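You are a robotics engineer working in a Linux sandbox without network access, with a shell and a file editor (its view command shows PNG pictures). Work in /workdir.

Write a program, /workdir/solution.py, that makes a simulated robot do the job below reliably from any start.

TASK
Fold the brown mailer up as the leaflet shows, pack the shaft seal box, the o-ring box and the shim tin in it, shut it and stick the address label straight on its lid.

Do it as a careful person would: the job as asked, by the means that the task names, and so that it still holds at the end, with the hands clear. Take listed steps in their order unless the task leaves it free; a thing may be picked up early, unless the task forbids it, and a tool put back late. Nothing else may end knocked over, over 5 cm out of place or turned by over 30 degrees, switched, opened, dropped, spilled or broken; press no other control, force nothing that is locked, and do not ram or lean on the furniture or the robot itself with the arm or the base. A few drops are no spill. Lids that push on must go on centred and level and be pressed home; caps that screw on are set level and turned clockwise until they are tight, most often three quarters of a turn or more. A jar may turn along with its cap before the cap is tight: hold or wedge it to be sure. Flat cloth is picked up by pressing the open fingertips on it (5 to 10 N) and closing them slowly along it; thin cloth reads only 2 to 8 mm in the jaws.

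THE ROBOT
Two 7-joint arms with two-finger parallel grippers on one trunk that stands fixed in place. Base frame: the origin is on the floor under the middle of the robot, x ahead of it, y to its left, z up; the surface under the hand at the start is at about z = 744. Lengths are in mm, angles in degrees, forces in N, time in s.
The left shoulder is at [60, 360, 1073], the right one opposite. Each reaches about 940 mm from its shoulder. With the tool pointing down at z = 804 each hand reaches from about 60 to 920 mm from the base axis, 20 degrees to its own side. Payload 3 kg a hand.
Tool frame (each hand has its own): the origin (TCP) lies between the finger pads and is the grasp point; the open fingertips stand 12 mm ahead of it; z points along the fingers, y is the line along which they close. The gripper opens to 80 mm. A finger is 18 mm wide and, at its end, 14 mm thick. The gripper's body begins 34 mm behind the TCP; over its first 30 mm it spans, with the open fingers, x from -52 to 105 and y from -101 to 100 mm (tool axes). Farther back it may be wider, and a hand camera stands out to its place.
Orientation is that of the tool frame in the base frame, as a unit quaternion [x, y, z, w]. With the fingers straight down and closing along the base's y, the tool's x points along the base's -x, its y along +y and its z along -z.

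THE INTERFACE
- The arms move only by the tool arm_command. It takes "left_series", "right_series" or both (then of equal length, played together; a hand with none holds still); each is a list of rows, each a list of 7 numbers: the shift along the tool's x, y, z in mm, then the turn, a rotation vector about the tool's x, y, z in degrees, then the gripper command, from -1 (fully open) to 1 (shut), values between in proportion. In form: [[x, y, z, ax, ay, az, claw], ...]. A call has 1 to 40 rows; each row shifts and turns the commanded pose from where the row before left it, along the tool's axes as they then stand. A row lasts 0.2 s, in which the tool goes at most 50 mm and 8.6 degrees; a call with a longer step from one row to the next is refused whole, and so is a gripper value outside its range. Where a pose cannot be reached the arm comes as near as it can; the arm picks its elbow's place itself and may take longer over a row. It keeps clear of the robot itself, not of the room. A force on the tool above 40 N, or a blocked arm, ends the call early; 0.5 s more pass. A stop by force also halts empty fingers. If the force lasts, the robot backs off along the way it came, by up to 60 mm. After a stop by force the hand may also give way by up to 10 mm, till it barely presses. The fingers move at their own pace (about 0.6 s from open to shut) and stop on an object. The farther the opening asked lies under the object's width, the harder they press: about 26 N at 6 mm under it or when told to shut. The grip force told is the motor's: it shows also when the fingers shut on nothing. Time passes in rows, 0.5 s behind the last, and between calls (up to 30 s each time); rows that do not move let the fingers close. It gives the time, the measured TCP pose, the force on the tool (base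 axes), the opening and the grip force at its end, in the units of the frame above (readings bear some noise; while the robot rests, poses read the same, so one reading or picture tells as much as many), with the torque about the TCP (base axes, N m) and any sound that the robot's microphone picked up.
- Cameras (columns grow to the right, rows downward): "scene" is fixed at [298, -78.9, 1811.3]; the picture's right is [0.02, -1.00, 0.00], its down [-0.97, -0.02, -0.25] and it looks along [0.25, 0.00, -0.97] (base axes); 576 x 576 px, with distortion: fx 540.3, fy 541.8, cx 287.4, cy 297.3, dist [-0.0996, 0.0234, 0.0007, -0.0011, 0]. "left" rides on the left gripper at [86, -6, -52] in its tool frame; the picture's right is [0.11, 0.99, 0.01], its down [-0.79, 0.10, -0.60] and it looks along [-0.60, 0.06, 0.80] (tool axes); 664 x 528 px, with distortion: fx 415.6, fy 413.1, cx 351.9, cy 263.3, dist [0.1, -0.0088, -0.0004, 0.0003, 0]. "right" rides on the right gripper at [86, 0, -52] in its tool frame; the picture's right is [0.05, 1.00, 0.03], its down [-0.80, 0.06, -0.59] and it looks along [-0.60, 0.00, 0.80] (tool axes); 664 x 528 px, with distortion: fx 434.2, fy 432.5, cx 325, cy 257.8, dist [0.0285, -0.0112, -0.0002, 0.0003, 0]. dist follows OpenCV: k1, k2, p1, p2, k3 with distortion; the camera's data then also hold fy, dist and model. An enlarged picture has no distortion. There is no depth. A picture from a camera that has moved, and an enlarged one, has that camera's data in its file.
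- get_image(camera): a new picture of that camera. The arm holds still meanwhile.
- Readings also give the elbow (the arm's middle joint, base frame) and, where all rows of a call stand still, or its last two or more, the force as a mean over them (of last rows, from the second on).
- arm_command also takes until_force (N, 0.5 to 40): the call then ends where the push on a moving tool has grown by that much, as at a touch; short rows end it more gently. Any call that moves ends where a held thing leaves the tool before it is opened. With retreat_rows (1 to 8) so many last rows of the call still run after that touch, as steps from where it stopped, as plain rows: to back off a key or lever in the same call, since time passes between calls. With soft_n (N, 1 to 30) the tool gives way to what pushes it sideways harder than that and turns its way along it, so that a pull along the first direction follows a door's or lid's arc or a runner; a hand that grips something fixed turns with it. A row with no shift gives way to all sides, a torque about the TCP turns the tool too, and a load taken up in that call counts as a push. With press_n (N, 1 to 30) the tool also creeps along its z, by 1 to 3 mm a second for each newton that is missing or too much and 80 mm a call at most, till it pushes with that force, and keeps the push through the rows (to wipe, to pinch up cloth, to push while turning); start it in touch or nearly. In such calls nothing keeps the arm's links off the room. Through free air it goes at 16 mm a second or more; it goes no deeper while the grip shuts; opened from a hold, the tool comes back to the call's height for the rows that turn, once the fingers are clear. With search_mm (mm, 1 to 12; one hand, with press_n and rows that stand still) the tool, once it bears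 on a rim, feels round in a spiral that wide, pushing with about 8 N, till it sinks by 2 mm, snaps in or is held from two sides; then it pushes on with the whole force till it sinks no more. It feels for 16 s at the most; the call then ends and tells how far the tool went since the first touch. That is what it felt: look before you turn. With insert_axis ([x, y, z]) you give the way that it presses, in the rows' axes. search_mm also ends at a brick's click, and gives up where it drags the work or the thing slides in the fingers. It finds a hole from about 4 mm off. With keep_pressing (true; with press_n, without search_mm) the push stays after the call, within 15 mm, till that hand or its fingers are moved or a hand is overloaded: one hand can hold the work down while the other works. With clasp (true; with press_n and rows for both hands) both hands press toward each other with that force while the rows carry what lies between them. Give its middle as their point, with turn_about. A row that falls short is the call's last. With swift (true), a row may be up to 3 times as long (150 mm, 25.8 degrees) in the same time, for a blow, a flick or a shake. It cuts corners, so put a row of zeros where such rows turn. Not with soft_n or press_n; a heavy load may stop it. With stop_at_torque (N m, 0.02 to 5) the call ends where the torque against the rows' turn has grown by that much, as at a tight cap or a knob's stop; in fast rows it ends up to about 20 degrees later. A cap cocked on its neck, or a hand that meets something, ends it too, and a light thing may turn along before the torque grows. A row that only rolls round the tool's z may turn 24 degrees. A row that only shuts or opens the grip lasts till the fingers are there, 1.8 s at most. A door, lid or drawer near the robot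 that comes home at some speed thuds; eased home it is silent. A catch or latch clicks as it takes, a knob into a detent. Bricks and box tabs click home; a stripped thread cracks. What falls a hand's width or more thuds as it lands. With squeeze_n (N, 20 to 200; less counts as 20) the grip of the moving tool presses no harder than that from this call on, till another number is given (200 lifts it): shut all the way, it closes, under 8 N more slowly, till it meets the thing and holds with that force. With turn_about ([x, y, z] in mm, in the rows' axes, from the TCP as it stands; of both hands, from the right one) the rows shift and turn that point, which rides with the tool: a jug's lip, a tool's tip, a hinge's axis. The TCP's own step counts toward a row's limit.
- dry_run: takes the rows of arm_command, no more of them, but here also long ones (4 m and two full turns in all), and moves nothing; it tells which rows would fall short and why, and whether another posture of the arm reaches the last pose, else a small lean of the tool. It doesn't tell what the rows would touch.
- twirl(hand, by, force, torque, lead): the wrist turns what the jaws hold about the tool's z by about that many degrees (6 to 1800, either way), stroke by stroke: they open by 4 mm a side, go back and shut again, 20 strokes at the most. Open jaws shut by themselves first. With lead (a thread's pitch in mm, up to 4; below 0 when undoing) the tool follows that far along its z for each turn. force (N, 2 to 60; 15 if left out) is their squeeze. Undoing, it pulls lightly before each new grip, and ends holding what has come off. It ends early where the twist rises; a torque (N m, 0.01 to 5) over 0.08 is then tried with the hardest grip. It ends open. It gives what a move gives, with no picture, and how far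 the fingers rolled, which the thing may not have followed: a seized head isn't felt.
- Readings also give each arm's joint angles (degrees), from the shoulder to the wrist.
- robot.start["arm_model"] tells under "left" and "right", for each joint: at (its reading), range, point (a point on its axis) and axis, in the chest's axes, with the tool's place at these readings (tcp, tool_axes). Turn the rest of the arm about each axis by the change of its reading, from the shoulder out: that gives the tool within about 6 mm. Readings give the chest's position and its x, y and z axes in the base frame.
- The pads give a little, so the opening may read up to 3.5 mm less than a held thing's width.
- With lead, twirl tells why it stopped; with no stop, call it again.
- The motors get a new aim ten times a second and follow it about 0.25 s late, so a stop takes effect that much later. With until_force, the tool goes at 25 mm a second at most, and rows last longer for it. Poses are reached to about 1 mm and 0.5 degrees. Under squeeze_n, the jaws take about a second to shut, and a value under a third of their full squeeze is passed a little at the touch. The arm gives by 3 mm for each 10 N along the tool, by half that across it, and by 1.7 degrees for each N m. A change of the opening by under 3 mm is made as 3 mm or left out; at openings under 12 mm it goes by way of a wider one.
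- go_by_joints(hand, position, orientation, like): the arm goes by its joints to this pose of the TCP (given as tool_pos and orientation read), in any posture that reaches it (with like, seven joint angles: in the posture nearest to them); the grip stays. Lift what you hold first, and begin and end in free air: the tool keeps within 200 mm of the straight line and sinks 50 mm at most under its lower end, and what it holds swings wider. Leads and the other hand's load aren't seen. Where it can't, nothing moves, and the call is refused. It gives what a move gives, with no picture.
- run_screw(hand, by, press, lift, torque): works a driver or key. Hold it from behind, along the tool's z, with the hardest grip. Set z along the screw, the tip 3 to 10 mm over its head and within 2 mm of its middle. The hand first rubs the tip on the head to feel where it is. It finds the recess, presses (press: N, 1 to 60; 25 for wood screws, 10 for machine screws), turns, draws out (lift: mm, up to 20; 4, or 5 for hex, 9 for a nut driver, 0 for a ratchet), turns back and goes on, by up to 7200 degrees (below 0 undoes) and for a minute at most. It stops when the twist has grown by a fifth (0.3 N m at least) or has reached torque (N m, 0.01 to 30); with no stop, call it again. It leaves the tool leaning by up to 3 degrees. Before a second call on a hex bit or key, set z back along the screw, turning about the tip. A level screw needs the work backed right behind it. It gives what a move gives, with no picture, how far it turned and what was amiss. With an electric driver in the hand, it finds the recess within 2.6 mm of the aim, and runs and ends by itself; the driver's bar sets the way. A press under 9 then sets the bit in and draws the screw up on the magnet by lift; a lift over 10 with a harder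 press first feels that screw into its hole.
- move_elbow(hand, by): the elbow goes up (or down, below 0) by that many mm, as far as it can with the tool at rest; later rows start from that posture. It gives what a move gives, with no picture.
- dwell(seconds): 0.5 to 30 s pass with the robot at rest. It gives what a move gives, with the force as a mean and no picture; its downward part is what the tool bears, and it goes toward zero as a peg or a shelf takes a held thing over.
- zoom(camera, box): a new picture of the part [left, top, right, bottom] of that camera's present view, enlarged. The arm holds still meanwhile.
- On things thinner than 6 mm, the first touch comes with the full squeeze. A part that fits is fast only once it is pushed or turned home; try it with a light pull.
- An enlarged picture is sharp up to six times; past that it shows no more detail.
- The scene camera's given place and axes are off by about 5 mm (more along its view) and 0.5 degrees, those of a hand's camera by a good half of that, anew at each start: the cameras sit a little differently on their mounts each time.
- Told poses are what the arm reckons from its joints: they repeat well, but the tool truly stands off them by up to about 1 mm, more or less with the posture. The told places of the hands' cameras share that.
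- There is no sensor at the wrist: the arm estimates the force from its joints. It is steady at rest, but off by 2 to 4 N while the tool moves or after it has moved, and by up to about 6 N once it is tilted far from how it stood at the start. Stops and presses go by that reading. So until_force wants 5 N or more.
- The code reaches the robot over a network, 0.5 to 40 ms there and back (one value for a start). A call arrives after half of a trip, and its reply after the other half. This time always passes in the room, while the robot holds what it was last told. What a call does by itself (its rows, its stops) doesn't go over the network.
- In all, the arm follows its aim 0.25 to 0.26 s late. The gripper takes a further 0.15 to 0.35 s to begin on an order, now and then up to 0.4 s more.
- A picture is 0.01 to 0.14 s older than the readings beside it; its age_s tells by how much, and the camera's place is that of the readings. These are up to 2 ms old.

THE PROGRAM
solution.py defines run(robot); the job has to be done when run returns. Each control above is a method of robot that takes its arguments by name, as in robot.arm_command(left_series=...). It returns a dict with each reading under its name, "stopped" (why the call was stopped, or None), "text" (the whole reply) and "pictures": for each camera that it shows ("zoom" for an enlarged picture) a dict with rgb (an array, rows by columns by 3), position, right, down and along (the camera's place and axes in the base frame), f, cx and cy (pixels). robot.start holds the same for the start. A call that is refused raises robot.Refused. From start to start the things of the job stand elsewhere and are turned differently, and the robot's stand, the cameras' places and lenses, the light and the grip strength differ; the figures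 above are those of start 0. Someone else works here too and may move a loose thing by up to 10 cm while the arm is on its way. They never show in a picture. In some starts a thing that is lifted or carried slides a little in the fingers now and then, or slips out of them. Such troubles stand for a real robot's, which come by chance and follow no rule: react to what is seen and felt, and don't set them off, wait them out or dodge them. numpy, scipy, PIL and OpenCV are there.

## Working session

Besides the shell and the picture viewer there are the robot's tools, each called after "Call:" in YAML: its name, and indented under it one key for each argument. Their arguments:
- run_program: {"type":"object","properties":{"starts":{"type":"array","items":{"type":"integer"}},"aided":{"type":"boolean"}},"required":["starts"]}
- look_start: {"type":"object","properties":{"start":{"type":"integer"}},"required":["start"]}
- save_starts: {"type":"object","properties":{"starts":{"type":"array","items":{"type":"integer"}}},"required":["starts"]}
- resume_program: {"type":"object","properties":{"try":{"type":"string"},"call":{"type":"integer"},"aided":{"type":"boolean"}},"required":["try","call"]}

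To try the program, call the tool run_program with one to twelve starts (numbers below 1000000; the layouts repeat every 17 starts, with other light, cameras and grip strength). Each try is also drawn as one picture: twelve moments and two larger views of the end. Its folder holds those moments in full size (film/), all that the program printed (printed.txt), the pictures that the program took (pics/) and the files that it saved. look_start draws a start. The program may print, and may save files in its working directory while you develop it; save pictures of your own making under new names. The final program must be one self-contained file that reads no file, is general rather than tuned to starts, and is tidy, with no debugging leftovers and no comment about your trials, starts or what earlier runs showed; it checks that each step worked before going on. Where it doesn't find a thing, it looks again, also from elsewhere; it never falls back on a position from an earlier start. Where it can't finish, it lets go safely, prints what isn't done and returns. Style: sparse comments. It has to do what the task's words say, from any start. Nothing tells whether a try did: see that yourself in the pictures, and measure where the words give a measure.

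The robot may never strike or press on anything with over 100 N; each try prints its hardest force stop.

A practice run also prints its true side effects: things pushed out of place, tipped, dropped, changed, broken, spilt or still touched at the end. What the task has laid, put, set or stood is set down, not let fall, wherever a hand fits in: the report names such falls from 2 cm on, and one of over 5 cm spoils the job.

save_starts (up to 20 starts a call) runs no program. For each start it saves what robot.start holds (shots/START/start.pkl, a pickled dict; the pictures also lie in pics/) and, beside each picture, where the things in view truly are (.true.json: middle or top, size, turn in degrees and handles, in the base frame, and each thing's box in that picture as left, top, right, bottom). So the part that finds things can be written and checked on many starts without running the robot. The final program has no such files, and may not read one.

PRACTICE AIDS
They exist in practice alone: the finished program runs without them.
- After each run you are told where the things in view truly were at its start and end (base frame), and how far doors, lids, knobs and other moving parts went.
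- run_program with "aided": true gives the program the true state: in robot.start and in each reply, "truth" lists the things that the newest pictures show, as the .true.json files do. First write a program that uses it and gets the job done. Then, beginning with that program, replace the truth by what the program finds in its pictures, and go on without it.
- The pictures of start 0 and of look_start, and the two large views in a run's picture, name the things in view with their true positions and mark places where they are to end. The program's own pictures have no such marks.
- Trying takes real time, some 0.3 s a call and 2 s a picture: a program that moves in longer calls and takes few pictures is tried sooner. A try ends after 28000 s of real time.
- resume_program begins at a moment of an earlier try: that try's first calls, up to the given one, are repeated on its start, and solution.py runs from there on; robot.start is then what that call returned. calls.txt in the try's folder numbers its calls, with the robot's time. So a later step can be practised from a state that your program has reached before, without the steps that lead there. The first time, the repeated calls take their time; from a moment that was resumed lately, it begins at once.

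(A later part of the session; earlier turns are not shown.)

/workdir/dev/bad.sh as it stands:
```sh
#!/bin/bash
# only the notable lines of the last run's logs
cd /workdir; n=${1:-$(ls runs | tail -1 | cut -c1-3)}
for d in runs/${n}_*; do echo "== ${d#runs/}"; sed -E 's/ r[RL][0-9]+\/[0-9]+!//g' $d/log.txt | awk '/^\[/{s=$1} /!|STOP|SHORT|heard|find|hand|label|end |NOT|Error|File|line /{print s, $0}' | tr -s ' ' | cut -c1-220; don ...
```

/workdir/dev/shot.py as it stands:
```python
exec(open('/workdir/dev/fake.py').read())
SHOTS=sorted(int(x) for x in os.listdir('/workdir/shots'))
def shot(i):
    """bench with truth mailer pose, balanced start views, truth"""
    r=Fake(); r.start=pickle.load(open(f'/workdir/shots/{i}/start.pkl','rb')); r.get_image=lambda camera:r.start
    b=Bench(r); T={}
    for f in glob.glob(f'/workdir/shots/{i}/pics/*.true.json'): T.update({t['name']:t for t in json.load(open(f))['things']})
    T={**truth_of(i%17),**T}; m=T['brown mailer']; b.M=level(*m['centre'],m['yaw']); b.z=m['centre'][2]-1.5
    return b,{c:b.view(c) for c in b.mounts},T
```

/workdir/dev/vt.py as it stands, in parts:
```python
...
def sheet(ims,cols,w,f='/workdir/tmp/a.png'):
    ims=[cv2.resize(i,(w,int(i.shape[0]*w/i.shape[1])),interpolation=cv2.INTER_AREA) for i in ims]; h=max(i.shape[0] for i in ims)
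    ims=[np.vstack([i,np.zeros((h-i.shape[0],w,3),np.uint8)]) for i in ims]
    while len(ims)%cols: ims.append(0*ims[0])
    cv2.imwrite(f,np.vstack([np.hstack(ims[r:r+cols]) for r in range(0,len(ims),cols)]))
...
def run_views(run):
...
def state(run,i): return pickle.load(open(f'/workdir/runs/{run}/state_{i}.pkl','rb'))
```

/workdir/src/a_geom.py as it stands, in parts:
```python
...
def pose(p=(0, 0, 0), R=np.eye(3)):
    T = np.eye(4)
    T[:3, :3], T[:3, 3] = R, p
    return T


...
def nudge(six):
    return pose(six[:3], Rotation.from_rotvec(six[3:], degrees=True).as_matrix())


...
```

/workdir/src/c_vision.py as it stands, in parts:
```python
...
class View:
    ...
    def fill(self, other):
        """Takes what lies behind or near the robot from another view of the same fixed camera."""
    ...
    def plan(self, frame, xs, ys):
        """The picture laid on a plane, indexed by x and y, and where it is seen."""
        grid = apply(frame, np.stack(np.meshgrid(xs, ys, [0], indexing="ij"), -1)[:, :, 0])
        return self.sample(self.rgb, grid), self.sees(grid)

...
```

Call:
run_program:
  starts: [830012,1015,1055,1039,1080,1040,1000,1002]
  aided: true

```text
start 830012: the program ran to its end; ended at 1012 s after 658 calls; force stops 0; side effects: none; picture: runs/123_start830012/film.png
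truly, at the start (base frame, mm): brown mailer middle [380.0, -17.0, 735.0], turned -104.0 degrees; shaft seal box middle [433.0, 347.0, 743.0], turned 133.0 degrees; brown mailer inside top [384.0, -18.0, 737.0], turned -104.0 degrees; o-ring box middle [620.0, 299.0, 742.0], turned 139.0 degrees; shim tin middle [624.0, 193.0, 743.0], turned 170.0 degrees; address label middle [526.0, -319.0, 809.0], turned -120.0 degrees; mailer leaflet middle [840.0, -123.0, 866.0], turned -86.0 degrees; brown mailer tuck flap middle [637.0, -81.0, 735.0], turned to -0.0 degrees (shut 90.0, open 0.0); brown mailer right lid wing middle [529.0, -163.0, 735.0], turned to 0.0 degrees (shut 90.0, open 0.0); brown mailer lid middle [554.0, -60.0, 735.0], turned to -0.0 degrees (shut 90.0, open 0.0); label feeder middle [562.0, -340.0, 771.0], turned -120.0 degrees; brown mailer left inner wall middle [427.0, 171.0, 735.0], turned to 0.0 degrees (shut 90.0, open 0.0); brown mailer left lid wing middle [580.0, 42.0, 735.0], turned to 0.0 degrees (shut 90.0, open 0.0); brown mailer back wall middle [468.0, -39.0, 735.0], turned to -0.0 degrees (shut 90.0, open 0.0); brown mailer right back ear middle [438.0, -151.0, 735.0], turned to 0.0 degrees (shut 90.0, open 0.0); brown mailer left wall top middle [418.0, 138.0, 735.0], turned to 0.0 degrees (shut 90.0, open 0.0)
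truly, at the end (base frame, mm): brown mailer middle [495.0, -52.0, 735.0], turned -106.0 degrees; address label middle [489.0, -73.0, 798.0], turned -106.0 degrees; label feeder middle [562.0, -340.0, 771.0], turned -120.0 degrees; brown mailer left wall top middle [520.0, 34.0, 799.0], turned to 81.9 degrees (shut 90.0, open 0.0); brown mailer right wall top middle [471.0, -139.0, 799.0], turned to 81.7 degrees (shut 90.0, open 0.0); brown mailer left outer wall middle [521.0, 38.0, 767.0], turned to 89.6 degrees (shut 90.0, open 0.0); brown mailer left lid wing middle [518.0, 26.0, 773.0], turned to 90.6 degrees (shut 90.0, open 0.0); brown mailer left inner wall middle [519.0, 31.0, 768.0], turned to 97.4 degrees (shut 90.0, open 0.0); brown mailer right outer wall middle [470.0, -142.0, 767.0], turned to 89.6 degrees (shut 90.0, open 0.0); brown mailer right lid wing middle [474.0, -131.0, 773.0], turned to 90.0 degrees (shut 90.0, open 0.0); brown mailer right inner wall middle [472.0, -136.0, 768.0], turned to 97.5 degrees (shut 90.0, open 0.0); brown mailer lid middle [496.0, -52.0, 796.0], turned to 91.1 degrees (shut 90.0, open 0.0); brown mailer front wall middle [438.0, -36.0, 766.0], turned to 89.2 degrees (shut 90.0, open 0.0); brown mailer tuck flap middle [441.0, -37.0, 766.0], turned to 88.5 degrees (shut 90.0, open 0.0); brown mailer back wall middle [552.0, -68.0, 767.0], turned to 91.2 degrees (shut 90.0, open 0.0)
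truly, parts that move: brown mailer tuck flap turns from 90 (shut) to 0 (open) degrees: -0 at the start, -0.4 to 133.4 on the way, 88.5 at the end; brown mailer right lid wing turns from 90 (shut) to 0 (open) degrees: 0 at the start, 0 to 152.9 on the way, 90 at the end; brown mailer lid turns from 90 (shut) to 0 (open) degrees: -0 at the start, -116.6 to 91.5 on the way, 91.1 at the end; brown mailer left inner wall turns from 90 (shut) to 0 (open) degrees: 0 at the start, 0 to 110.1 on the way, 97.4 at the end; brown mailer left lid wing turns from 90 (shut) to 0 (open) degrees: 0 at the start, -0.3 to 156.2 on the way, 90.6 at the end; brown mailer back wall turns from 90 (shut) to 0 (open) degrees: -0 at the start, -0 to 149.7 on the way, 91.2 at the end; brown mailer right back ear turns from 90 (shut) to 0 (open) degrees: 0 at the start, -33.9 to 153.9 on the way, 89.5 at the end; brown mailer left wall top turns from 90 (shut) to 0 (open) degrees: 0 at the start, 0 to 99.3 on the way, 81.9 at the end

start 1015: the program ran to its end; ended at 340 s after 221 calls; force stops 12, the hardest at 96 N; side effects: none; picture: runs/123_start1015/film.png
truly, at the start (base frame, mm): brown mailer middle [430.0, -71.0, 734.0], turned -106.0 degrees; shaft seal box middle [740.0, 35.0, 741.0], turned 50.0 degrees; brown mailer inside top [434.0, -72.0, 735.0], turned -106.0 degrees; o-ring box middle [686.0, 100.0, 741.0], turned -1.0 degrees; shim tin middle [547.0, 313.0, 741.0], turned -61.0 degrees; address label middle [523.0, -415.0, 807.0], turned -83.0 degrees; brown mailer left inner wall middle [483.0, 116.0, 734.0], turned to 0.0 degrees (shut 90.0, open 0.0); mailer leaflet middle [868.0, -224.0, 865.0], turned -104.0 degrees; brown mailer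 left wall top middle [473.0, 83.0, 734.0], turned to 0.0 degrees (shut 90.0, open 0.0); label feeder middle [563.0, -410.0, 770.0], turned -83.0 degrees; brown mailer right lid wing middle [575.0, -221.0, 734.0], turned to 0.0 degrees (shut 90.0, open 0.0); brown mailer left outer wall middle [464.0, 49.0, 734.0], turned to -0.0 degrees (shut 90.0, open 0.0); brown mailer tuck flap middle [685.0, -143.0, 734.0], turned to -0.0 degrees (shut 90.0, open 0.0); brown mailer lid middle [603.0, -119.0, 734.0], turned to -0.0 degrees (shut 90.0, open 0.0); brown mailer left back ear middle [547.0, 17.0, 734.0], turned to 0.0 degrees (shut 90.0, open 0.0); brown mailer left front ear middle [376.0, 65.0, 734.0], turned to -0.0 degrees (shut 90.0, open 0.0)
truly, at the end (base frame, mm): brown mailer middle [670.0, 190.0, 734.0], turned -94.0 degrees; shaft seal box middle [782.0, 419.0, 741.0], turned 51.0 degrees; brown mailer inside top [674.0, 189.0, 735.0], turned -94.0 degrees; o-ring box middle [804.0, 355.0, 741.0], turned 34.0 degrees; shim tin middle [604.0, 458.0, 741.0], turned -59.0 degrees; address label middle [523.0, -415.0, 807.0], turned -83.0 degrees; brown mailer left inner wall middle [685.0, 383.0, 734.0], turned to 0.1 degrees (shut 90.0, open 0.0); brown mailer right inner wall middle [655.0, -4.0, 734.0], turned to -0.0 degrees (shut 90.0, open 0.0); blue work t-shirt middle [712.0, 646.0, 774.0], its own corners (two of the hem, then the upper outer ends) [[580.0, 671.0, 734.0], [721.0, 660.0, 734.0], [596.0, 566.0, 736.0], [644.0, 718.0, 733.0]], the middle of its top edge [833.0, 589.0, 741.0], 13% lying open; mailer leaflet middle [868.0, -224.0, 865.0], turned -104.0 degrees; brown mailer left wall top middle [682.0, 349.0, 734.0], turned to 0.2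 degrees (shut 90.0, open 0.0); brown mailer right wall top middle [658.0, 30.0, 734.0], turned to 0.0 degrees (shut 90.0, open 0.0); brown mailer left outer wall middle [680.0, 314.0, 734.0], turned to 0.0 degrees (shut 90.0, open 0.0); brown mailer right outer wall middle [660.0, 65.0, 734.0], turned to 0.0 degrees (shut 90.0, open 0.0); brown mailer left front ear middle [590.0, 312.0, 734.0], turned to 0.0 degrees (shut 90.0, open 0.0); brown mailer right back ear middle [750.0, 67.0, 734.0], turned to 0.1 degrees (shut 90.0, open 0.0)
truly, parts that move: brown mailer left inner wall turns from 90 (shut) to 0 (open) degrees: 0 at the start, 0 to 0.1 on the way, 0.1 at the end; brown mailer left wall top turns from 90 (shut) to 0 (open) degrees: 0 at the start, 0 to 0.2 on the way, 0.2 at the end; brown mailer right lid wing turns from 90 (shut) to 0 (open) degrees: 0 at the start, 0 to 0 on the way, 0 at the end; brown mailer left outer wall turns from 90 (shut) to 0 (open) degrees: -0 at the start, -0 to -0 on the way, 0 at the end; brown mailer tuck flap turns from 90 (shut) to 0 (open) degrees: -0 at the start, -0 to -0 on the way, 0 at the end; brown mailer lid turns from 90 (shut) to 0 (open) degrees: -0 at the start, -0 to -0 on the way, 0 at the end; brown mailer left back ear turns from 90 (shut) to 0 (open) degrees: 0 at the start, 0 to 0.2 on the way, 0.2 at the end; brown mailer left front ear turns from 90 (shut) to 0 (open) degrees: -0 at the start, -0 to -0 on the way, 0 at the end

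start 1055: the program ran to its end; ended at 1077 s after 718 calls; force stops 2, the hardest at 54 N; side effects: none; picture: runs/123_start1055/film.png
truly, at the start (base frame, mm): brown mailer middle [491.0, 109.0, 738.0], turned -174.0 degrees; shaft seal box middle [461.0, 314.0, 746.0], turned 170.0 degrees; brown mailer inside top [492.0, 105.0, 740.0], turned -174.0 degrees; o-ring box middle [638.0, 330.0, 746.0], turned -61.0 degrees; shim tin middle [386.0, 312.0, 746.0], turned -145.0 degrees; address label middle [342.0, -312.0, 812.0], turned -103.0 degrees; brown mailer left lid wing middle [615.0, -59.0, 738.0], turned to 0.0 degrees (shut 90.0, open 0.0); brown mailer tuck flap middle [520.0, -155.0, 738.0], turned to -0.0 degrees (shut 90.0, open 0.0); brown mailer lid middle [511.0, -70.0, 738.0], turned to -0.0 degrees (shut 90.0, open 0.0); mailer leaflet middle [875.0, -54.0, 870.0], turned -98.0 degrees; brown mailer left back ear middle [616.0, 32.0, 738.0], turned to 0.0 degrees (shut 90.0, open 0.0); brown mailer back wall middle [501.0, 18.0, 738.0], turned to -0.0 degrees (shut 90.0, open 0.0); brown mailer front wall middle [482.0, 198.0, 738.0], turned to 0.0 degrees (shut 90.0, open 0.0); brown mailer right lid wing middle [406.0, -82.0, 738.0], turned to 0.0 degrees (shut 90.0, open 0.0); blue work t-shirt middle [574.0, 719.0, 779.0], its own corners (two of the hem, then the upper outer ends) [[440.0, 726.0, 739.0], [582.0, 734.0, 738.0], [471.0, 624.0, 741.0], [497.0, 781.0, 738.0]], the middle of its top edge [703.0, 679.0, 746.0], 13% lying open; brown mailer left front ear middle [597.0, 210.0, 738.0], turned to -0.0 degrees (shut 90.0, open 0.0)
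truly, at the end (base frame, mm): brown mailer middle [525.0, -49.0, 738.0], turned -105.0 degrees; address label middle [519.0, -69.0, 801.0], turned -105.0 degrees; label feeder middle [382.0, -321.0, 774.0], turned -103.0 degrees; brown mailer left wall top middle [549.0, 38.0, 802.0], turned to 86.1 degrees (shut 90.0, open 0.0); brown mailer right wall top middle [501.0, -136.0, 802.0], turned to 81.2 degrees (shut 90.0, open 0.0); brown mailer left outer wall middle [549.0, 41.0, 770.0], turned to 89.6 degrees (shut 90.0, open 0.0); brown mailer left lid wing middle [547.0, 30.0, 776.0], turned to 89.1 degrees (shut 90.0, open 0.0); brown mailer left inner wall middle [547.0, 34.0, 771.0], turned to 93.3 degrees (shut 90.0, open 0.0); brown mailer right outer wall middle [500.0, -139.0, 770.0], turned to 89.6 degrees (shut 90.0, open 0.0); brown mailer right lid wing middle [504.0, -127.0, 776.0], turned to 93.2 degrees (shut 90.0, open 0.0); brown mailer right inner wall middle [502.0, -133.0, 772.0], turned to 98.1 degrees (shut 90.0, open 0.0); brown mailer lid middle [525.0, -49.0, 799.0], turned to 91.1 degrees (shut 90.0, open 0.0); brown mailer front wall middle [467.0, -33.0, 770.0], turned to 89.2 degrees (shut 90.0, open 0.0); brown mailer tuck flap middle [470.0, -34.0, 769.0], turned to 88.5 degrees (shut 90.0, open 0.0); brown mailer back wall middle [581.0, -65.0, 770.0], turned to 91.2 degrees (shut 90.0, open 0.0)
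truly, parts that move: brown mailer left lid wing turns from 90 (shut) to 0 (open) degrees: 0 at the start, -0.3 to 152.5 on the way, 89.1 at the end; brown mailer tuck flap turns from 90 (shut) to 0 (open) degrees: -0 at the start, -0.3 to 133.7 on the way, 88.5 at the end; brown mailer lid turns from 90 (shut) to 0 (open) degrees: -0 at the start, -116.8 to 91.5 on the way, 91.1 at the end; brown mailer left back ear turns from 90 (shut) to 0 (open) degrees: 0 at the start, -31.1 to 154.4 on the way, 89.5 at the end; brown mailer back wall turns from 90 (shut) to 0 (open) degrees: -0 at the start, -0 to 149 on the way, 91.2 at the end; brown mailer front wall turns from 90 (shut) to 0 (open) degrees: 0 at the start, 0 to 127.8 on the way, 89.2 at the end; brown mailer right lid wing turns from 90 (shut) to 0 (open) degrees: 0 at the start, 0 to 158.5 on the way, 93.2 at the end; brown mailer left front ear turns from 90 (shut) to 0 (open) degrees: -0 at the start, -0 to 155.2 on the way, 89.5 at the end

start 1039: the program ran to its end; ended at 1023 s after 671 calls; force stops 0; side effects: none; picture: runs/123_start1039/film.png
truly, at the start (base frame, mm): brown mailer middle [507.0, 47.0, 738.0], turned -101.0 degrees; shaft seal box middle [405.0, 345.0, 746.0], turned -42.0 degrees; brown mailer inside top [511.0, 46.0, 739.0], turned -101.0 degrees; o-ring box middle [531.0, 398.0, 745.0], turned -133.0 degrees; shim tin middle [661.0, 312.0, 745.0], turned 175.0 degrees; address label middle [680.0, -230.0, 811.0], turned -50.0 degrees; brown mailer right back ear middle [572.0, -85.0, 738.0], turned to 0.0 degrees (shut 90.0, open 0.0); brown mailer right outer wall middle [483.0, -76.0, 738.0], turned to -0.0 degrees (shut 90.0, open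 0.0); brown mailer right wall top middle [476.0, -110.0, 738.0], turned to 0.0 degrees (shut 90.0, open 0.0); brown mailer right lid wing middle [663.0, -92.0, 738.0], turned to 0.0 degrees (shut 90.0, open 0.0); brown mailer right inner wall middle [469.0, -144.0, 738.0], turned to 0.0 degrees (shut 90.0, open 0.0); label feeder middle [711.0, -204.0, 774.0], turned -50.0 degrees; brown mailer back wall middle [596.0, 29.0, 738.0], turned to -0.0 degrees (shut 90.0, open 0.0); brown mailer left inner wall middle [544.0, 237.0, 738.0], turned to 0.0 degrees (shut 90.0, open 0.0); brown mailer left front ear middle [442.0, 178.0, 738.0], turned to -0.0 degrees (shut 90.0, open 0.0); brown mailer left wall top middle [537.0, 203.0, 738.0], turned to 0.0 degrees (shut 90.0, open 0.0)
truly, at the end (base frame, mm): brown mailer middle [527.0, 130.0, 738.0], turned -121.0 degrees; address label middle [518.0, 114.0, 800.0], turned -122.0 degrees; brown mailer left wall top middle [574.0, 207.0, 801.0], turned to 80.9 degrees (shut 90.0, open 0.0); brown mailer right wall top middle [480.0, 53.0, 801.0], turned to 85.5 degrees (shut 90.0, open 0.0); brown mailer left outer wall middle [576.0, 210.0, 770.0], turned to 89.6 degrees (shut 90.0, open 0.0); brown mailer left lid wing middle [570.0, 199.0, 775.0], turned to 90.3 degrees (shut 90.0, open 0.0); label feeder middle [711.0, -204.0, 774.0], turned -50.0 degrees; brown mailer left inner wall middle [572.0, 204.0, 771.0], turned to 98.3 degrees (shut 90.0, open 0.0); brown mailer right outer wall middle [478.0, 50.0, 770.0], turned to 89.6 degrees (shut 90.0, open 0.0); brown mailer right lid wing middle [485.0, 60.0, 775.0], turned to 91.9 degrees (shut 90.0, open 0.0); brown mailer right inner wall middle [482.0, 56.0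, 770.0], turned to 93.8 degrees (shut 90.0, open 0.0); brown mailer lid middle [527.0, 130.0, 799.0], turned to 91.2 degrees (shut 90.0, open 0.0); brown mailer front wall middle [476.0, 161.0, 769.0], turned to 89.3 degrees (shut 90.0, open 0.0); brown mailer tuck flap middle [479.0, 159.0, 768.0], turned to 88.4 degrees (shut 90.0, open 0.0); brown mailer back wall middle [577.0, 99.0, 770.0], turned to 91.1 degrees (shut 90.0, open 0.0)
truly, parts that move: brown mailer right back ear turns from 90 (shut) to 0 (open) degrees: 0 at the start, -38.1 to 152.2 on the way, 89.5 at the end; brown mailer right outer wall turns from 90 (shut) to 0 (open) degrees: -0 at the start, -0.6 to 90.4 on the way, 89.6 at the end; brown mailer right wall top turns from 90 (shut) to 0 (open) degrees: 0 at the start, 0 to 98.7 on the way, 85.5 at the end; brown mailer right lid wing turns from 90 (shut) to 0 (open) degrees: 0 at the start, 0 to 158 on the way, 91.9 at the end; brown mailer right inner wall turns from 90 (shut) to 0 (open) degrees: 0 at the start, 0 to 110.6 on the way, 93.8 at the end; brown mailer back wall turns from 90 (shut) to 0 (open) degrees: -0 at the start, -0 to 150.7 on the way, 91.1 at the end; brown mailer left inner wall turns from 90 (shut) to 0 (open) degrees: 0 at the start, -0.1 to 110.1 on the way, 98.3 at the end; brown mailer left front ear turns from 90 (shut) to 0 (open) degrees: -0 at the start, -0 to 151.7 on the way, 89.5 at the end

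start 1080: the program ran to its end; ended at 1016 s after 678 calls; force stops 0; side effects: none; picture: runs/123_start1080/film.png
truly, at the start (base frame, mm): brown mailer middle [428.0, 21.0, 747.0], turned -133.0 degrees; shaft seal box middle [662.0, 98.0, 755.0], turned -39.0 degrees; brown mailer inside top [431.0, 19.0, 749.0], turned -133.0 degrees; o-ring box middle [685.0, 197.0, 754.0], turned 125.0 degrees; shim tin middle [496.0, 338.0, 754.0], turned -146.0 degrees; address label middle [561.0, -312.0, 821.0], turned -131.0 degrees; brown mailer tuck flap middle [622.0, -158.0, 747.0], turned to -0.0 degrees (shut 90.0, open 0.0); mailer leaflet middle [870.0, -140.0, 878.0], turned -103.0 degrees; brown mailer lid middle [560.0, -100.0, 747.0], turned to -0.0 degrees (shut 90.0, open 0.0); brown mailer left lid wing middle [632.0, -23.0, 747.0], turned to 0.0 degrees (shut 90.0, open 0.0); label feeder middle [592.0, -338.0, 783.0], turned -131.0 degrees; brown mailer right lid wing middle [489.0, -178.0, 747.0], turned to 0.0 degrees (shut 90.0, open 0.0); brown mailer left front ear middle [441.0, 167.0, 747.0], turned to -0.0 degrees (shut 90.0, open 0.0); brown mailer back wall middle [495.0, -40.0, 747.0], turned to -0.0 degrees (shut 90.0, open 0.0); brown mailer left back ear middle [572.0, 46.0, 747.0], turned to 0.0 degrees (shut 90.0, open 0.0); brown mailer left inner wall middle [560.0, 164.0, 747.0], turned to 0.0 degrees (shut 90.0, open 0.0)
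truly, at the end (base frame, mm): brown mailer middle [526.0, 39.0, 747.0], turned -105.0 degrees; address label middle [520.0, 22.0, 809.0], turned -104.0 degrees; label feeder middle [592.0, -338.0, 783.0], turned -131.0 degrees; brown mailer left wall top middle [550.0, 126.0, 811.0], turned to 82.6 degrees (shut 90.0, open 0.0); brown mailer right wall top middle [503.0, -48.0, 811.0], turned to 80.5 degrees (shut 90.0, open 0.0); brown mailer left outer wall middle [551.0, 130.0, 779.0], turned to 89.6 degrees (shut 90.0, open 0.0); brown mailer left lid wing middle [548.0, 118.0, 784.0], turned to 91.5 degrees (shut 90.0, open 0.0); brown mailer left inner wall middle [549.0, 123.0, 780.0], turned to 96.7 degrees (shut 90.0, open 0.0); brown mailer right outer wall middle [502.0, -51.0, 779.0], turned to 89.6 degrees (shut 90.0, open 0.0); brown mailer right lid wing middle [506.0, -40.0, 784.0], turned to 91.7 degrees (shut 90.0, open 0.0); brown mailer right inner wall middle [504.0, -44.0, 780.0], turned to 98.7 degrees (shut 90.0, open 0.0); brown mailer lid middle [527.0, 39.0, 808.0], turned to 91.1 degrees (shut 90.0, open 0.0); brown mailer front wall middle [469.0, 54.0, 778.0], turned to 89.2 degrees (shut 90.0, open 0.0); brown mailer tuck flap middle [472.0, 54.0, 777.0], turned to 88.5 degrees (shut 90.0, open 0.0); brown mailer back wall middle [583.0, 24.0, 779.0], turned to 91.2 degrees (shut 90.0, open 0.0); mailer leaflet middle [870.0, -140.0, 878.0], turned -103.0 degrees
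truly, parts that move: brown mailer tuck flap turns from 90 (shut) to 0 (open) degrees: -0 at the start, -0.5 to 133.6 on the way, 88.5 at the end; brown mailer lid turns from 90 (shut) to 0 (open) degrees: -0 at the start, -116.9 to 91.5 on the way, 91.1 at the end; brown mailer left lid wing turns from 90 (shut) to 0 (open) degrees: 0 at the start, -0.4 to 157.4 on the way, 91.5 at the end; brown mailer right lid wing turns from 90 (shut) to 0 (open) degrees: 0 at the start, 0 to 156.7 on the way, 91.7 at the end; brown mailer left front ear turns from 90 (shut) to 0 (open) degrees: -0 at the start, -0 to 154.9 on the way, 89.5 at the end; brown mailer back wall turns from 90 (shut) to 0 (open) degrees: -0 at the start, -0 to 150 on the way, 91.2 at the end; brown mailer left back ear turns from 90 (shut) to 0 (open) degrees: 0 at the start, -35.1 to 154.7 on the way, 89.5 at the end; brown mailer left inner wall turns from 90 (shut) to 0 (open) degrees: 0 at the start, 0 to 109.8 on the way, 96.7 at the end

start 1040: the program ran to its end; ended at 1112 s after 732 calls; force stops 1, the hardest at 40 N; side effects: none; picture: runs/123_start1040/film.png
truly, at the start (base frame, mm): brown mailer middle [557.0, -10.0, 749.0], turned 43.0 degrees; brown mailer inside top [555.0, -7.0, 751.0], turned 43.0 degrees; o-ring box middle [480.0, 341.0, 757.0], turned 1.0 degrees; shim tin middle [562.0, 287.0, 757.0], turned 91.0 degrees; address label middle [513.0, -346.0, 823.0], turned -117.0 degrees; brown mailer front wall middle [619.0, -77.0, 749.0], turned to 0.0 degrees (shut 90.0, open 0.0); mailer leaflet middle [840.0, -211.0, 881.0], turned -95.0 degrees; brown mailer right lid wing middle [513.0, 194.0, 749.0], turned to 0.0 degrees (shut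 90.0, open 0.0); brown mailer left front ear middle [533.0, -155.0, 749.0], turned to -0.0 degrees (shut 90.0, open 0.0); brown mailer right front ear middle [703.0, 3.0, 749.0], turned to -0.0 degrees (shut 90.0, open 0.0); brown mailer right back ear middle [582.0, 134.0, 749.0], turned to 0.0 degrees (shut 90.0, open 0.0); brown mailer left outer wall middle [466.0, -95.0, 749.0], turned to -0.0 degrees (shut 90.0, open 0.0); brown mailer right outer wall middle [649.0, 74.0, 749.0], turned to -0.0 degrees (shut 90.0, open 0.0); brown mailer left wall top middle [440.0, -119.0, 749.0], turned to 0.0 degrees (shut 90.0, open 0.0); brown mailer right wall top middle [675.0, 98.0, 749.0], turned to 0.0 degrees (shut 90.0, open 0.0); brown mailer back wall middle [496.0, 56.0, 749.0], turned to -0.0 degrees (shut 90.0, open 0.0)
truly, at the end (base frame, mm): brown mailer middle [505.0, -52.0, 749.0], turned -106.0 degrees; address label middle [497.0, -71.0, 812.0], turned -105.0 degrees; label feeder middle [549.0, -365.0, 785.0], turned -116.0 degrees; brown mailer left wall top middle [529.0, 35.0, 813.0], turned to 81.8 degrees (shut 90.0, open 0.0); brown mailer right wall top middle [481.0, -138.0, 813.0], turned to 80.4 degrees (shut 90.0, open 0.0); brown mailer left outer wall middle [530.0, 38.0, 781.0], turned to 89.6 degrees (shut 90.0, open 0.0); brown mailer left lid wing middle [528.0, 28.0, 787.0], turned to 89.1 degrees (shut 90.0, open 0.0); brown mailer left inner wall middle [528.0, 32.0, 782.0], turned to 97.5 degrees (shut 90.0, open 0.0); brown mailer right outer wall middle [480.0, -142.0, 781.0], turned to 89.6 degrees (shut 90.0, open 0.0); brown mailer right lid wing middle [483.0, -131.0, 787.0], turned to 89.1 degrees (shut 90.0, open 0.0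); brown mailer right inner wall middle [482.0, -135.0, 783.0], turned to 98.8 degrees (shut 90.0, open 0.0); brown mailer lid middle [505.0, -52.0, 810.0], turned to 91.2 degrees (shut 90.0, open 0.0); brown mailer front wall middle [448.0, -36.0, 781.0], turned to 89.3 degrees (shut 90.0, open 0.0); brown mailer tuck flap middle [451.0, -36.0, 780.0], turned to 88.4 degrees (shut 90.0, open 0.0); brown mailer back wall middle [561.0, -67.0, 781.0], turned to 91.1 degrees (shut 90.0, open 0.0); mailer leaflet middle [840.0, -211.0, 881.0], turned -95.0 degrees
truly, parts that move: brown mailer front wall turns from 90 (shut) to 0 (open) degrees: 0 at the start, 0 to 128 on the way, 89.3 at the end; brown mailer right lid wing turns from 90 (shut) to 0 (open) degrees: 0 at the start, 0 to 148.7 on the way, 89.1 at the end; brown mailer left front ear turns from 90 (shut) to 0 (open) degrees: -0 at the start, -0 to 155.4 on the way, 89.5 at the end; brown mailer right front ear turns from 90 (shut) to 0 (open) degrees: -0 at the start, -0 to 152.4 on the way, 89.5 at the end; brown mailer right back ear turns from 90 (shut) to 0 (open) degrees: 0 at the start, -38 to 153.5 on the way, 89.5 at the end; brown mailer left outer wall turns from 90 (shut) to 0 (open) degrees: -0 at the start, -0.1 to 90.4 on the way, 89.6 at the end; brown mailer right outer wall turns from 90 (shut) to 0 (open) degrees: -0 at the start, -0 to 90.4 on the way, 89.6 at the end; brown mailer left wall top turns from 90 (shut) to 0 (open) degrees: 0 at the start, -0.2 to 98.2 on the way, 81.8 at the end

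start 1000: the program ran to its end; ended at 992 s after 655 calls; force stops 0; side effects: none; picture: runs/123_start1000/film.png
truly, at the start (base frame, mm): brown mailer middle [509.0, -57.0, 746.0], turned -81.0 degrees; shaft seal box middle [648.0, 323.0, 754.0], turned 12.0 degrees; brown mailer inside top [512.0, -56.0, 747.0], turned -81.0 degrees; o-ring box middle [796.0, 110.0, 752.0], turned 170.0 degrees; shim tin middle [636.0, 228.0, 753.0], turned 161.0 degrees; address label middle [618.0, -300.0, 819.0], turned -106.0 degrees; brown mailer left inner wall middle [478.0, 135.0, 746.0], turned to 0.0 degrees (shut 90.0, open 0.0); brown mailer right outer wall middle [528.0, -180.0, 746.0], turned to -0.0 degrees (shut 90.0, open 0.0); brown mailer right back ear middle [615.0, -158.0, 746.0], turned to 0.0 degrees (shut 90.0, open 0.0); brown mailer right wall top middle [533.0, -215.0, 746.0], turned to 0.0 degrees (shut 90.0, open 0.0); brown mailer right inner wall middle [539.0, -249.0, 746.0], turned to 0.0 degrees (shut 90.0, open 0.0); brown mailer left wall top middle [484.0, 101.0, 746.0], turned to 0.0 degrees (shut 90.0, open 0.0); label feeder middle [656.0, -311.0, 782.0], turned -106.0 degrees; brown mailer back wall middle [598.0, -43.0, 746.0], turned to -0.0 degrees (shut 90.0, open 0.0); brown mailer right front ear middle [439.0, -186.0, 746.0], turned to -0.0 degrees (shut 90.0, open 0.0); brown mailer left outer wall middle [489.0, 67.0, 746.0], turned to -0.0 degrees (shut 90.0, open 0.0)
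truly, at the end (base frame, mm): brown mailer middle [528.0, 39.0, 746.0], turned -106.0 degrees; address label middle [524.0, 19.0, 808.0], turned -105.0 degrees; brown mailer left wall top middle [553.0, 126.0, 809.0], turned to 81.7 degrees (shut 90.0, open 0.0); label feeder middle [656.0, -311.0, 782.0], turned -106.0 degrees; brown mailer right wall top middle [504.0, -47.0, 809.0], turned to 80.9 degrees (shut 90.0, open 0.0); brown mailer left outer wall middle [554.0, 129.0, 778.0], turned to 89.6 degrees (shut 90.0, open 0.0); brown mailer left lid wing middle [551.0, 118.0, 783.0], turned to 89.1 degrees (shut 90.0, open 0.0); brown mailer left inner wall middle [552.0, 123.0, 779.0], turned to 97.6 degrees (shut 90.0, open 0.0); brown mailer right outer wall middle [503.0, -51.0, 778.0], turned to 89.6 degrees (shut 90.0, open 0.0); brown mailer right lid wing middle [507.0, -40.0, 783.0], turned to 89.9 degrees (shut 90.0, open 0.0); brown mailer right inner wall middle [505.0, -44.0, 779.0], turned to 98.3 degrees (shut 90.0, open 0.0); brown mailer lid middle [529.0, 39.0, 806.0], turned to 91.1 degrees (shut 90.0, open 0.0); brown mailer front wall middle [471.0, 55.0, 777.0], turned to 89.2 degrees (shut 90.0, open 0.0); brown mailer tuck flap middle [474.0, 55.0, 776.0], turned to 88.5 degrees (shut 90.0, open 0.0); brown mailer back wall middle [585.0, 24.0, 777.0], turned to 91.2 degrees (shut 90.0, open 0.0)
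truly, parts that move: brown mailer left inner wall turns from 90 (shut) to 0 (open) degrees: 0 at the start, 0 to 109.3 on the way, 97.6 at the end; brown mailer right outer wall turns from 90 (shut) to 0 (open) degrees: -0 at the start, -0 to 90.4 on the way, 89.6 at the end; brown mailer right back ear turns from 90 (shut) to 0 (open) degrees: 0 at the start, -38.6 to 150.7 on the way, 89.5 at the end; brown mailer right wall top turns from 90 (shut) to 0 (open) degrees: 0 at the start, 0 to 98.6 on the way, 80.9 at the end; brown mailer right inner wall turns from 90 (shut) to 0 (open) degrees: 0 at the start, 0 to 110.3 on the way, 98.3 at the end; brown mailer left wall top turns from 90 (shut) to 0 (open) degrees: 0 at the start, -0.2 to 98.9 on the way, 81.7 at the end; brown mailer back wall turns from 90 (shut) to 0 (open) degrees: -0 at the start, -0 to 150.9 on the way, 91.2 at the end; brown mailer right front ear turns from 90 (shut) to 0 (open) degrees: -0 at the start, -0 to 154.1 on the way, 89.5 at the end

start 1002: the program ran to its end; ended at 977 s after 638 calls; force stops 1, the hardest at 40 N; side effects: none; picture: runs/123_start1002/film.png
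truly, at the start (base frame, mm): brown mailer middle [581.0, 110.0, 742.0], turned -67.0 degrees; shaft seal box middle [753.0, 467.0, 750.0], turned 95.0 degrees; brown mailer inside top [585.0, 112.0, 743.0], turned -67.0 degrees; o-ring box middle [635.0, 385.0, 748.0], turned 128.0 degrees; shim tin middle [528.0, 385.0, 749.0], turned -80.0 degrees; address label middle [738.0, -91.0, 815.0], turned -117.0 degrees; brown mailer right outer wall middle [630.0, -5.0, 742.0], turned to -0.0 degrees (shut 90.0, open 0.0); brown mailer right wall top middle [643.0, -38.0, 742.0], turned to 0.0 degrees (shut 90.0, open 0.0); brown mailer right front ear middle [544.0, -32.0, 742.0], turned to -0.0 degrees (shut 90.0, open 0.0); brown mailer right inner wall middle [656.0, -69.0, 742.0], turned to 0.0 degrees (shut 90.0, open 0.0); brown mailer right back ear middle [708.0, 37.0, 742.0], turned to 0.0 degrees (shut 90.0, open 0.0); brown mailer front wall middle [498.0, 75.0, 742.0], turned to 0.0 degrees (shut 90.0, open 0.0); brown mailer back wall middle [665.0, 145.0, 742.0], turned to -0.0 degrees (shut 90.0, open 0.0); label feeder middle [774.0, -109.0, 778.0], turned -117.0 degrees; brown mailer right lid wing middle [788.0, 82.0, 742.0], turned to 0.0 degrees (shut 90.0, open 0.0); brown mailer left front ear middle [454.0, 183.0, 742.0], turned to -0.0 degrees (shut 90.0, open 0.0)
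truly, at the end (base frame, mm): brown mailer middle [527.0, 190.0, 742.0], turned -121.0 degrees; address label middle [516.0, 173.0, 804.0], turned -120.0 degrees; brown mailer left wall top middle [573.0, 268.0, 805.0], turned to 81.1 degrees (shut 90.0, open 0.0); brown mailer right wall top middle [481.0, 113.0, 805.0], turned to 81.2 degrees (shut 90.0, open 0.0); brown mailer left lid wing middle [570.0, 261.0, 779.0], turned to 89.1 degrees (shut 90.0, open 0.0); brown mailer left outer wall middle [575.0, 271.0, 773.0], turned to 89.6 degrees (shut 90.0, open 0.0); brown mailer left inner wall middle [571.0, 265.0, 775.0], turned to 98.2 degrees (shut 90.0, open 0.0); brown mailer right outer wall middle [480.0, 110.0, 773.0], turned to 89.6 degrees (shut 90.0, open 0.0); brown mailer right lid wing middle [486.0, 119.0, 779.0], turned to 89.1 degrees (shut 90.0, open 0.0); brown mailer right inner wall middle [483.0, 116.0, 775.0], turned to 98.1 degrees (shut 90.0, open 0.0); brown mailer lid middle [527.0, 190.0, 802.0], turned to 91.1 degrees (shut 90.0, open 0.0); brown mailer front wall middle [476.0, 220.0, 773.0], turned to 89.2 degrees (shut 90.0, open 0.0); brown mailer tuck flap middle [479.0, 219.0, 772.0], turned to 88.5 degrees (shut 90.0, open 0.0); label feeder middle [774.0, -109.0, 778.0], turned -117.0 degrees; brown mailer back wall middle [577.0, 161.0, 773.0], turned to 91.2 degrees (shut 90.0, open 0.0)
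truly, parts that move: brown mailer right outer wall turns from 90 (shut) to 0 (open) degrees: -0 at the start, -1.3 to 90.4 on the way, 89.6 at the end; brown mailer right wall top turns from 90 (shut) to 0 (open) degrees: 0 at the start, -0.2 to 98 on the way, 81.2 at the end; brown mailer right front ear turns from 90 (shut) to 0 (open) degrees: -0 at the start, -0 to 153 on the way, 89.5 at the end; brown mailer right inner wall turns from 90 (shut) to 0 (open) degrees: 0 at the start, 0 to 110.1 on the way, 98.1 at the end; brown mailer right back ear turns from 90 (shut) to 0 (open) degrees: 0 at the start, -31.7 to 152.8 on the way, 89.5 at the end; brown mailer front wall turns from 90 (shut) to 0 (open) degrees: 0 at the start, 0 to 128.1 on the way, 89.2 at the end; brown mailer back wall turns from 90 (shut) to 0 (open) degrees: -0 at the start, -0 to 149.1 on the way, 91.2 at the end; brown mailer right lid wing turns from 90 (shut) to 0 (open) degrees: 0 at the start, 0 to 150.7 on the way, 89.1 at the end
```

```bash
cd /workdir && dev/bad.sh 123 | cut -c1-170; echo; head -30 runs/123_start1015/log.txt | cut -c1-170; grep -h "^\[1\]" runs/12[23]_start1015/log.txt
```

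```text
== 123_start1000
[0] #50 find shaft seal box 0.7432432432432432 err (2,3,-1,-8) size (-2,0,-1)
[0] #50 find o-ring box 0.6538461538461539 err (3,5,1,-2) size (-3,2,1)
[0] #50 find o-ring box 0 
[0] #53 find o-ring box 0 
[0] #56 find o-ring box 0 
[4] #308 look 0.93 T16/11!
[4] #343 look 0.88,0.87 B89/90 L-11/-13 T0 feL76/85! beL84
[4] #354 look 0.90 feL76/86! sL48
[4] #378 look 0.87 T0/7! sL92/90
[5] #383 look 0.87 L-9/-13!
[5] #389 look 0.82 L-8/-13!
[12] #608 in hand [ -0.2 1.7 0.2 0.1 -42.9] 0.95 86 1 0
[13] label [ 20.4 0.5 -179.6] [20.3 1.7 1. ]
[13] end #655 t992 cpu 65 real 1726
== 123_start1002
[1] #62 STOP row 4 (left hand): the held thing left the tool
[1] #64 !! the shim tin slipped out clear_for make_room
[2] #140 STOP row 1 (right hand): 40 N 
[12] #592 in hand [ -0.7 1.5 0.2 -0. -42.7] 0.90 87 1 0
[13] label [ 20.5 -0.8 -179.6] [20.2 -0.7 1. ]
[13] end #638 t977 cpu 59 real 1712
== 123_start1015
[0] #58 find shaft seal box 0.7702702702702703 err (4,2,0,-0) size (3,-2,1)
[0] #58 find shim tin 0 
[0] #58 find shim tin 0 
[0] #61 find shim tin 0 
[0] #64 find shim tin 0 
[0] #69 find shim tin 0 
[0] #75 find shim tin 0 
[0] #81 find shim tin 0.6111111111111112 err (38,283,-0,-0) size (3,3,-0)
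[1] #96 !! the shaft seal box is not gripped clear_for make_room
[1] #167 STOP row 8 (left hand): 40 N 
[1] #168 STOP row 10 (left hand): 40 N 
[1] #169 STOP row 7 (left hand): 44 N 
[1] #170 STOP row 6 (left hand): 50 N 
[1] #170 !! an arm is blocked play go
[1] #191 STOP row 8 (left hand): 96 N 
[1] #193 STOP row 10 (left hand): 40 N 
[1] #194 STOP row 7 (left hand): 46 N 
[1] #195 STOP row 6 (left hand): 46 N 
[1] #195 !! an arm is blocked play go
[1] #215 STOP row 8 (left hand): 64 N 
[1] #216 STOP row 11 (left hand): 42 N 
[1] #217 STOP row 7 (left hand): 48 N 
[1] #218 STOP row 7 (left hand): 43 N 
[1] #218 !! an arm is blocked play go
[1] NOT DONE
[1] end #221 t340 cpu 31 real 424
== 123_start1039
[0] #49 find shaft seal box 1.0 err (-1,0,-1,-0) size (-3,-2,-0)
[0] #53 find address label 1.0 err (0,-0,4,0) size (-1,-0,0)
[3] #271 STOP row 3 (right hand): the held thing left the tool
[3] #291 look 0.98 ERR[ 1.1 -1.6 0. ] t0 moved(-3,-0,0) sR94/90!
[4] #306 look 0.90 ERR[ 3.1 -1.8 -1. ] t0 sR95/90!
[4] #336 look 0.84 ERR[ 2.9 -0.4 -0.6] t0 B89/89 L-12/-14 T4 sR95/90! feL84/84 beL84
[4] #349 look 0.95 ERR[ 2.3 -2.5 -0.2] t0 moved(1,2,-0) sR95/90! sL48
[4] #379 look 0.95 moved(2,-1,0) T3/7! sR94/90! sL92/90
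[5] #385 look 0.96 L-9/-14!
[6] #412 look 0.66,0.74,0.88 ERR[-3.4 -1.2 -0.6] t0 moved(4,0,0) sR97/90!
[6] #420 look 0.85 ERR[-3.2 -1. 0. ] t0 moved(2,-1,0) sR98/90!
[6] #434 look 0.97 moved(-3,-1,-0) L-73 sR95/90! wL91/92
[7] #463 look 0.91 ERR[ 0.7 -2.5 -0.2] t0 L-74 wR89/92 sR94/90!
[9] #496 !! the o-ring box is not gripped put_in
[10] #550 look 0.97 ERR[ 1.7 -2.4 0. ] t0 wL95/90!
[11] #560 look 0.94 wL95/90!
[11] #587 STOP row 1 (right hand): the held thing left the tool
[12] #604 find address label 1.0 err (0,-1,4,0) size (-1,-1,0)
[12] #628 in hand [ 0.5 3. 0.5 -0.5 -42.2] 0.88 84 -1 25
[12] #630 look 0.87 ERR[2.9 0.5 0.3] t0 T82/88!
[13] #663 look 0.93 ERR[2.6 0.3 0.3] t0 moved(-1,-3,-0) T82/88!
[13] label [ 20. 0.8 180. ] [18.4 0.5 -1. ]
[13] end #671 t1023 cpu 63 real 1794
== 123_start1040
[0] #45 find shaft seal box 0 
[0] #45 find o-ring box 1.0 err (1,1,-1,-0) size (-3,-4,-1)
[2] #245 STOP row 4 (right hand): 40 N 
[4] #416 look 0.84,0.83 B89/90 L-13/-14 T8 sR95/90! feL72/86! beL84/87
[4] #427 look 0.87 sR96/90! feL72/87! sL48
[4] #447 STOP row 3 (left hand): the held thing left the tool
[12] #684 in hand [ -0.6 0.5 0.2 0.2 -43.6] 0.83 86 -1 0
[13] label [ 20.3 -2.1 -179.2] [20.5 -2.5 1. ]
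[13] end #732 t1112 cpu 78 real 1899
== 123_start1055
[0] #44 find shaft seal box 1.0 err (1,2,-0,-0) size (-5,-4,-1)
[0] #44 find o-ring box 1.0 err (2,3,-1,-1) size (-4,-3,-1)
[0] #44 find shim tin 1.0 err (1,5,-0,0) size (-1,-1,0)
[1] #75 STOP row 3 (left hand): 54 N 
[1] #77 STOP row 1 (left hand): 41 N 
[1] #78 !! the shim tin is not gripped clear_for make_room
[1] #79 !! a pose was out of reach go move <lambda>
[3] #304 look 0.93,0.94 B89/89 L5/4 T9 feR76/85! beR84
[3] #316 look 0.98 feR76/85! sR48
[4] #388 look 0.91,0.91 B90/90 L-14/-14 T9 feL72/86! beL84
[4] #403 look 0.91 feL72/87! sL48
[4] #417 STOP row 2 (left hand): the held thing left the tool
[12] #671 in hand [ -1.4 3.2 0.4 0. -42.6] 0.84 86 -1 10
[13] label [ 20. -0.2 -179.7] [20.9 -0.6 0. ]
[13] end #718 t1076 cpu 69 real 1867
== 123_start1080
[0] #52 find o-ring box 1.0 err (-1,0,1,0) size (-5,-5,1)
[2] #139 find o-ring box 1.0 err (-1,1,1,0) size (-3,-2,1)
[3] #225 find o-ring box 1.0 err (0,1,1,0) size (-3,-2,1)
[4] #316 find o-ring box 1.0 err (1,-0,1,-1) size (-3,-2,1)
[4] #328 look 0.88 T13/9!
[4] #364 look 0.93,0.93 ERR[-2.3 -1.6 -0.5] t0 B89/90 L-12/-14 T5 feL76/86! beL84
[4] #375 look 0.94 feL76/86! sL49
[9] #523 find o-ring box 1.0 err (-0,1,1,0) size (-3,-2,1)
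[10] #560 look 0.92 wL96/92!
[12] #629 in hand [ 3.4 -0.2 0.2 -1.2 -43.7] 0.80 87 1 0
[12] #633 look 0.89 L87/91!
[13] label [ 17.1 -2.6 -178.8] [18. -1.4 1. ]
[13] end #678 t1016 cpu 63 real 1764
== 123_start830012
[2] #142 find o-ring box 1.0 err (-2,3,0,-0) size (-2,-1,-0)
[4] #347 look 0.89,0.93 B89/90 L-12/-13 T4 feL72/85! beL84
[4] #361 look 0.91 feL72/86! sL48
[12] #609 in hand [ -2.7 3.4 0.5 2.9 -42.4] 0.84 87 -1 0
[13] label [ 21.2 -0.6 -179.8] [21.8 0. 0. ]
[13] end #658 t1012 cpu 68 real 1748

[0] #0 t0 
  #52 feel 1.1 z731.2/732.5
  #58 find shaft seal box 0.7702702702702703 err (4,2,0,-0) size (3,-2,1)
  #58 find shim tin 0 
  #58 find shim tin 0 
  #61 find shim tin 0 
  #64 find shim tin 0 
  #69 find shim tin 0 
  #75 find shim tin 0 
  #81 find shim tin 0.6111111111111112 err (38,283,-0,-0) size (3,3,-0)
[1] #89 t142 (480,-124,-15) z732.3
  #89 route (431,-71,-106) -> (671,189,-94)
  #96 !! the shaft seal box is not gripped clear_for make_room
  #110 aside shaft seal box (814,75,51) -> (780,420,51)
  #121 aside o-ring box (685,101,-1) -> (740,320,-1)
  #129 look 0.83 ERR[-1.6 -1.1 -0.2] t0 moved(2,-0,0)
  #134 feel 0.3 0.3 z732.3/732.5
  #151 look 0.89 moved(-0,-3,-0)
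  #161 look 0.87 ERR[-2.  -1.1 -0.2] t0
  #167 STOP row 8 (left hand): 40 N 
  #168 STOP row 10 (left hand): 40 N 
  #169 STOP row 7 (left hand): 44 N 
  #170 STOP row 6 (left hand): 50 N 
  #170 !! an arm is blocked play go
  #173 look 0.87 F-0
  #183 look 0.91 ERR[-2.9 -0.6 -0.2] t0 moved(3,-0,-0)
  #191 STOP row 8 (left hand): 96 N 
  #193 STOP row 10 (left hand): 40 N 
  #194 STOP row 7 (left hand): 46 N 
  #195 STOP row 6 (left hand): 46 N 
[1] #51 t84 (310,-69,-12) z732.4
[1] #89 t142 (480,-124,-15) z732.3
```

```bash
cd /workdir && cat > dev/surv.py <<'EOF'
exec(open('/workdir/dev/shot.py').read())
def survey_views(run):
    V,d=run_views(run); S=state(run,1); out=[]
    for x in d['views']:
        if x['n']>S['n']: break
        v=V[x['n']]; v.rgb*=x['white']/S['white'][v.camera]; v.C=v.told@nudge(S['mounts'][v.camera]); out.append(v)
    k=[i for i,v in enumerate(out) if v.camera!='scene'][0]
    wide=out[k-2]
    if k==3: wide.fill(out[0])
    return S,wide,out[k:],d['views'][len(out)-1]['truth']
EOF
cat > tmp/pl.py <<'EOF'
exec(open('/workdir/dev/surv.py').read())
ims=[]
for run in sys.argv[1:]:
    S,wide,hv,T=survey_views(run)
    for v in [wide]+hv[:9]:
        rgb,seen=v.plan(pose(S['z']*Z),np.arange(1000,100,-4),np.arange(700,-700,-4))
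        im=np.clip(rgb*130,0,255).astype(np.uint8)[...,::-1].copy(); im[~seen]=(60,0,0); ims.append(im)
sheet(ims,5,330)
EOF
OMP_NUM_THREADS=1 python3 tmp/pl.py 123_start1015 123_start1002
```

```text
(no output)
```

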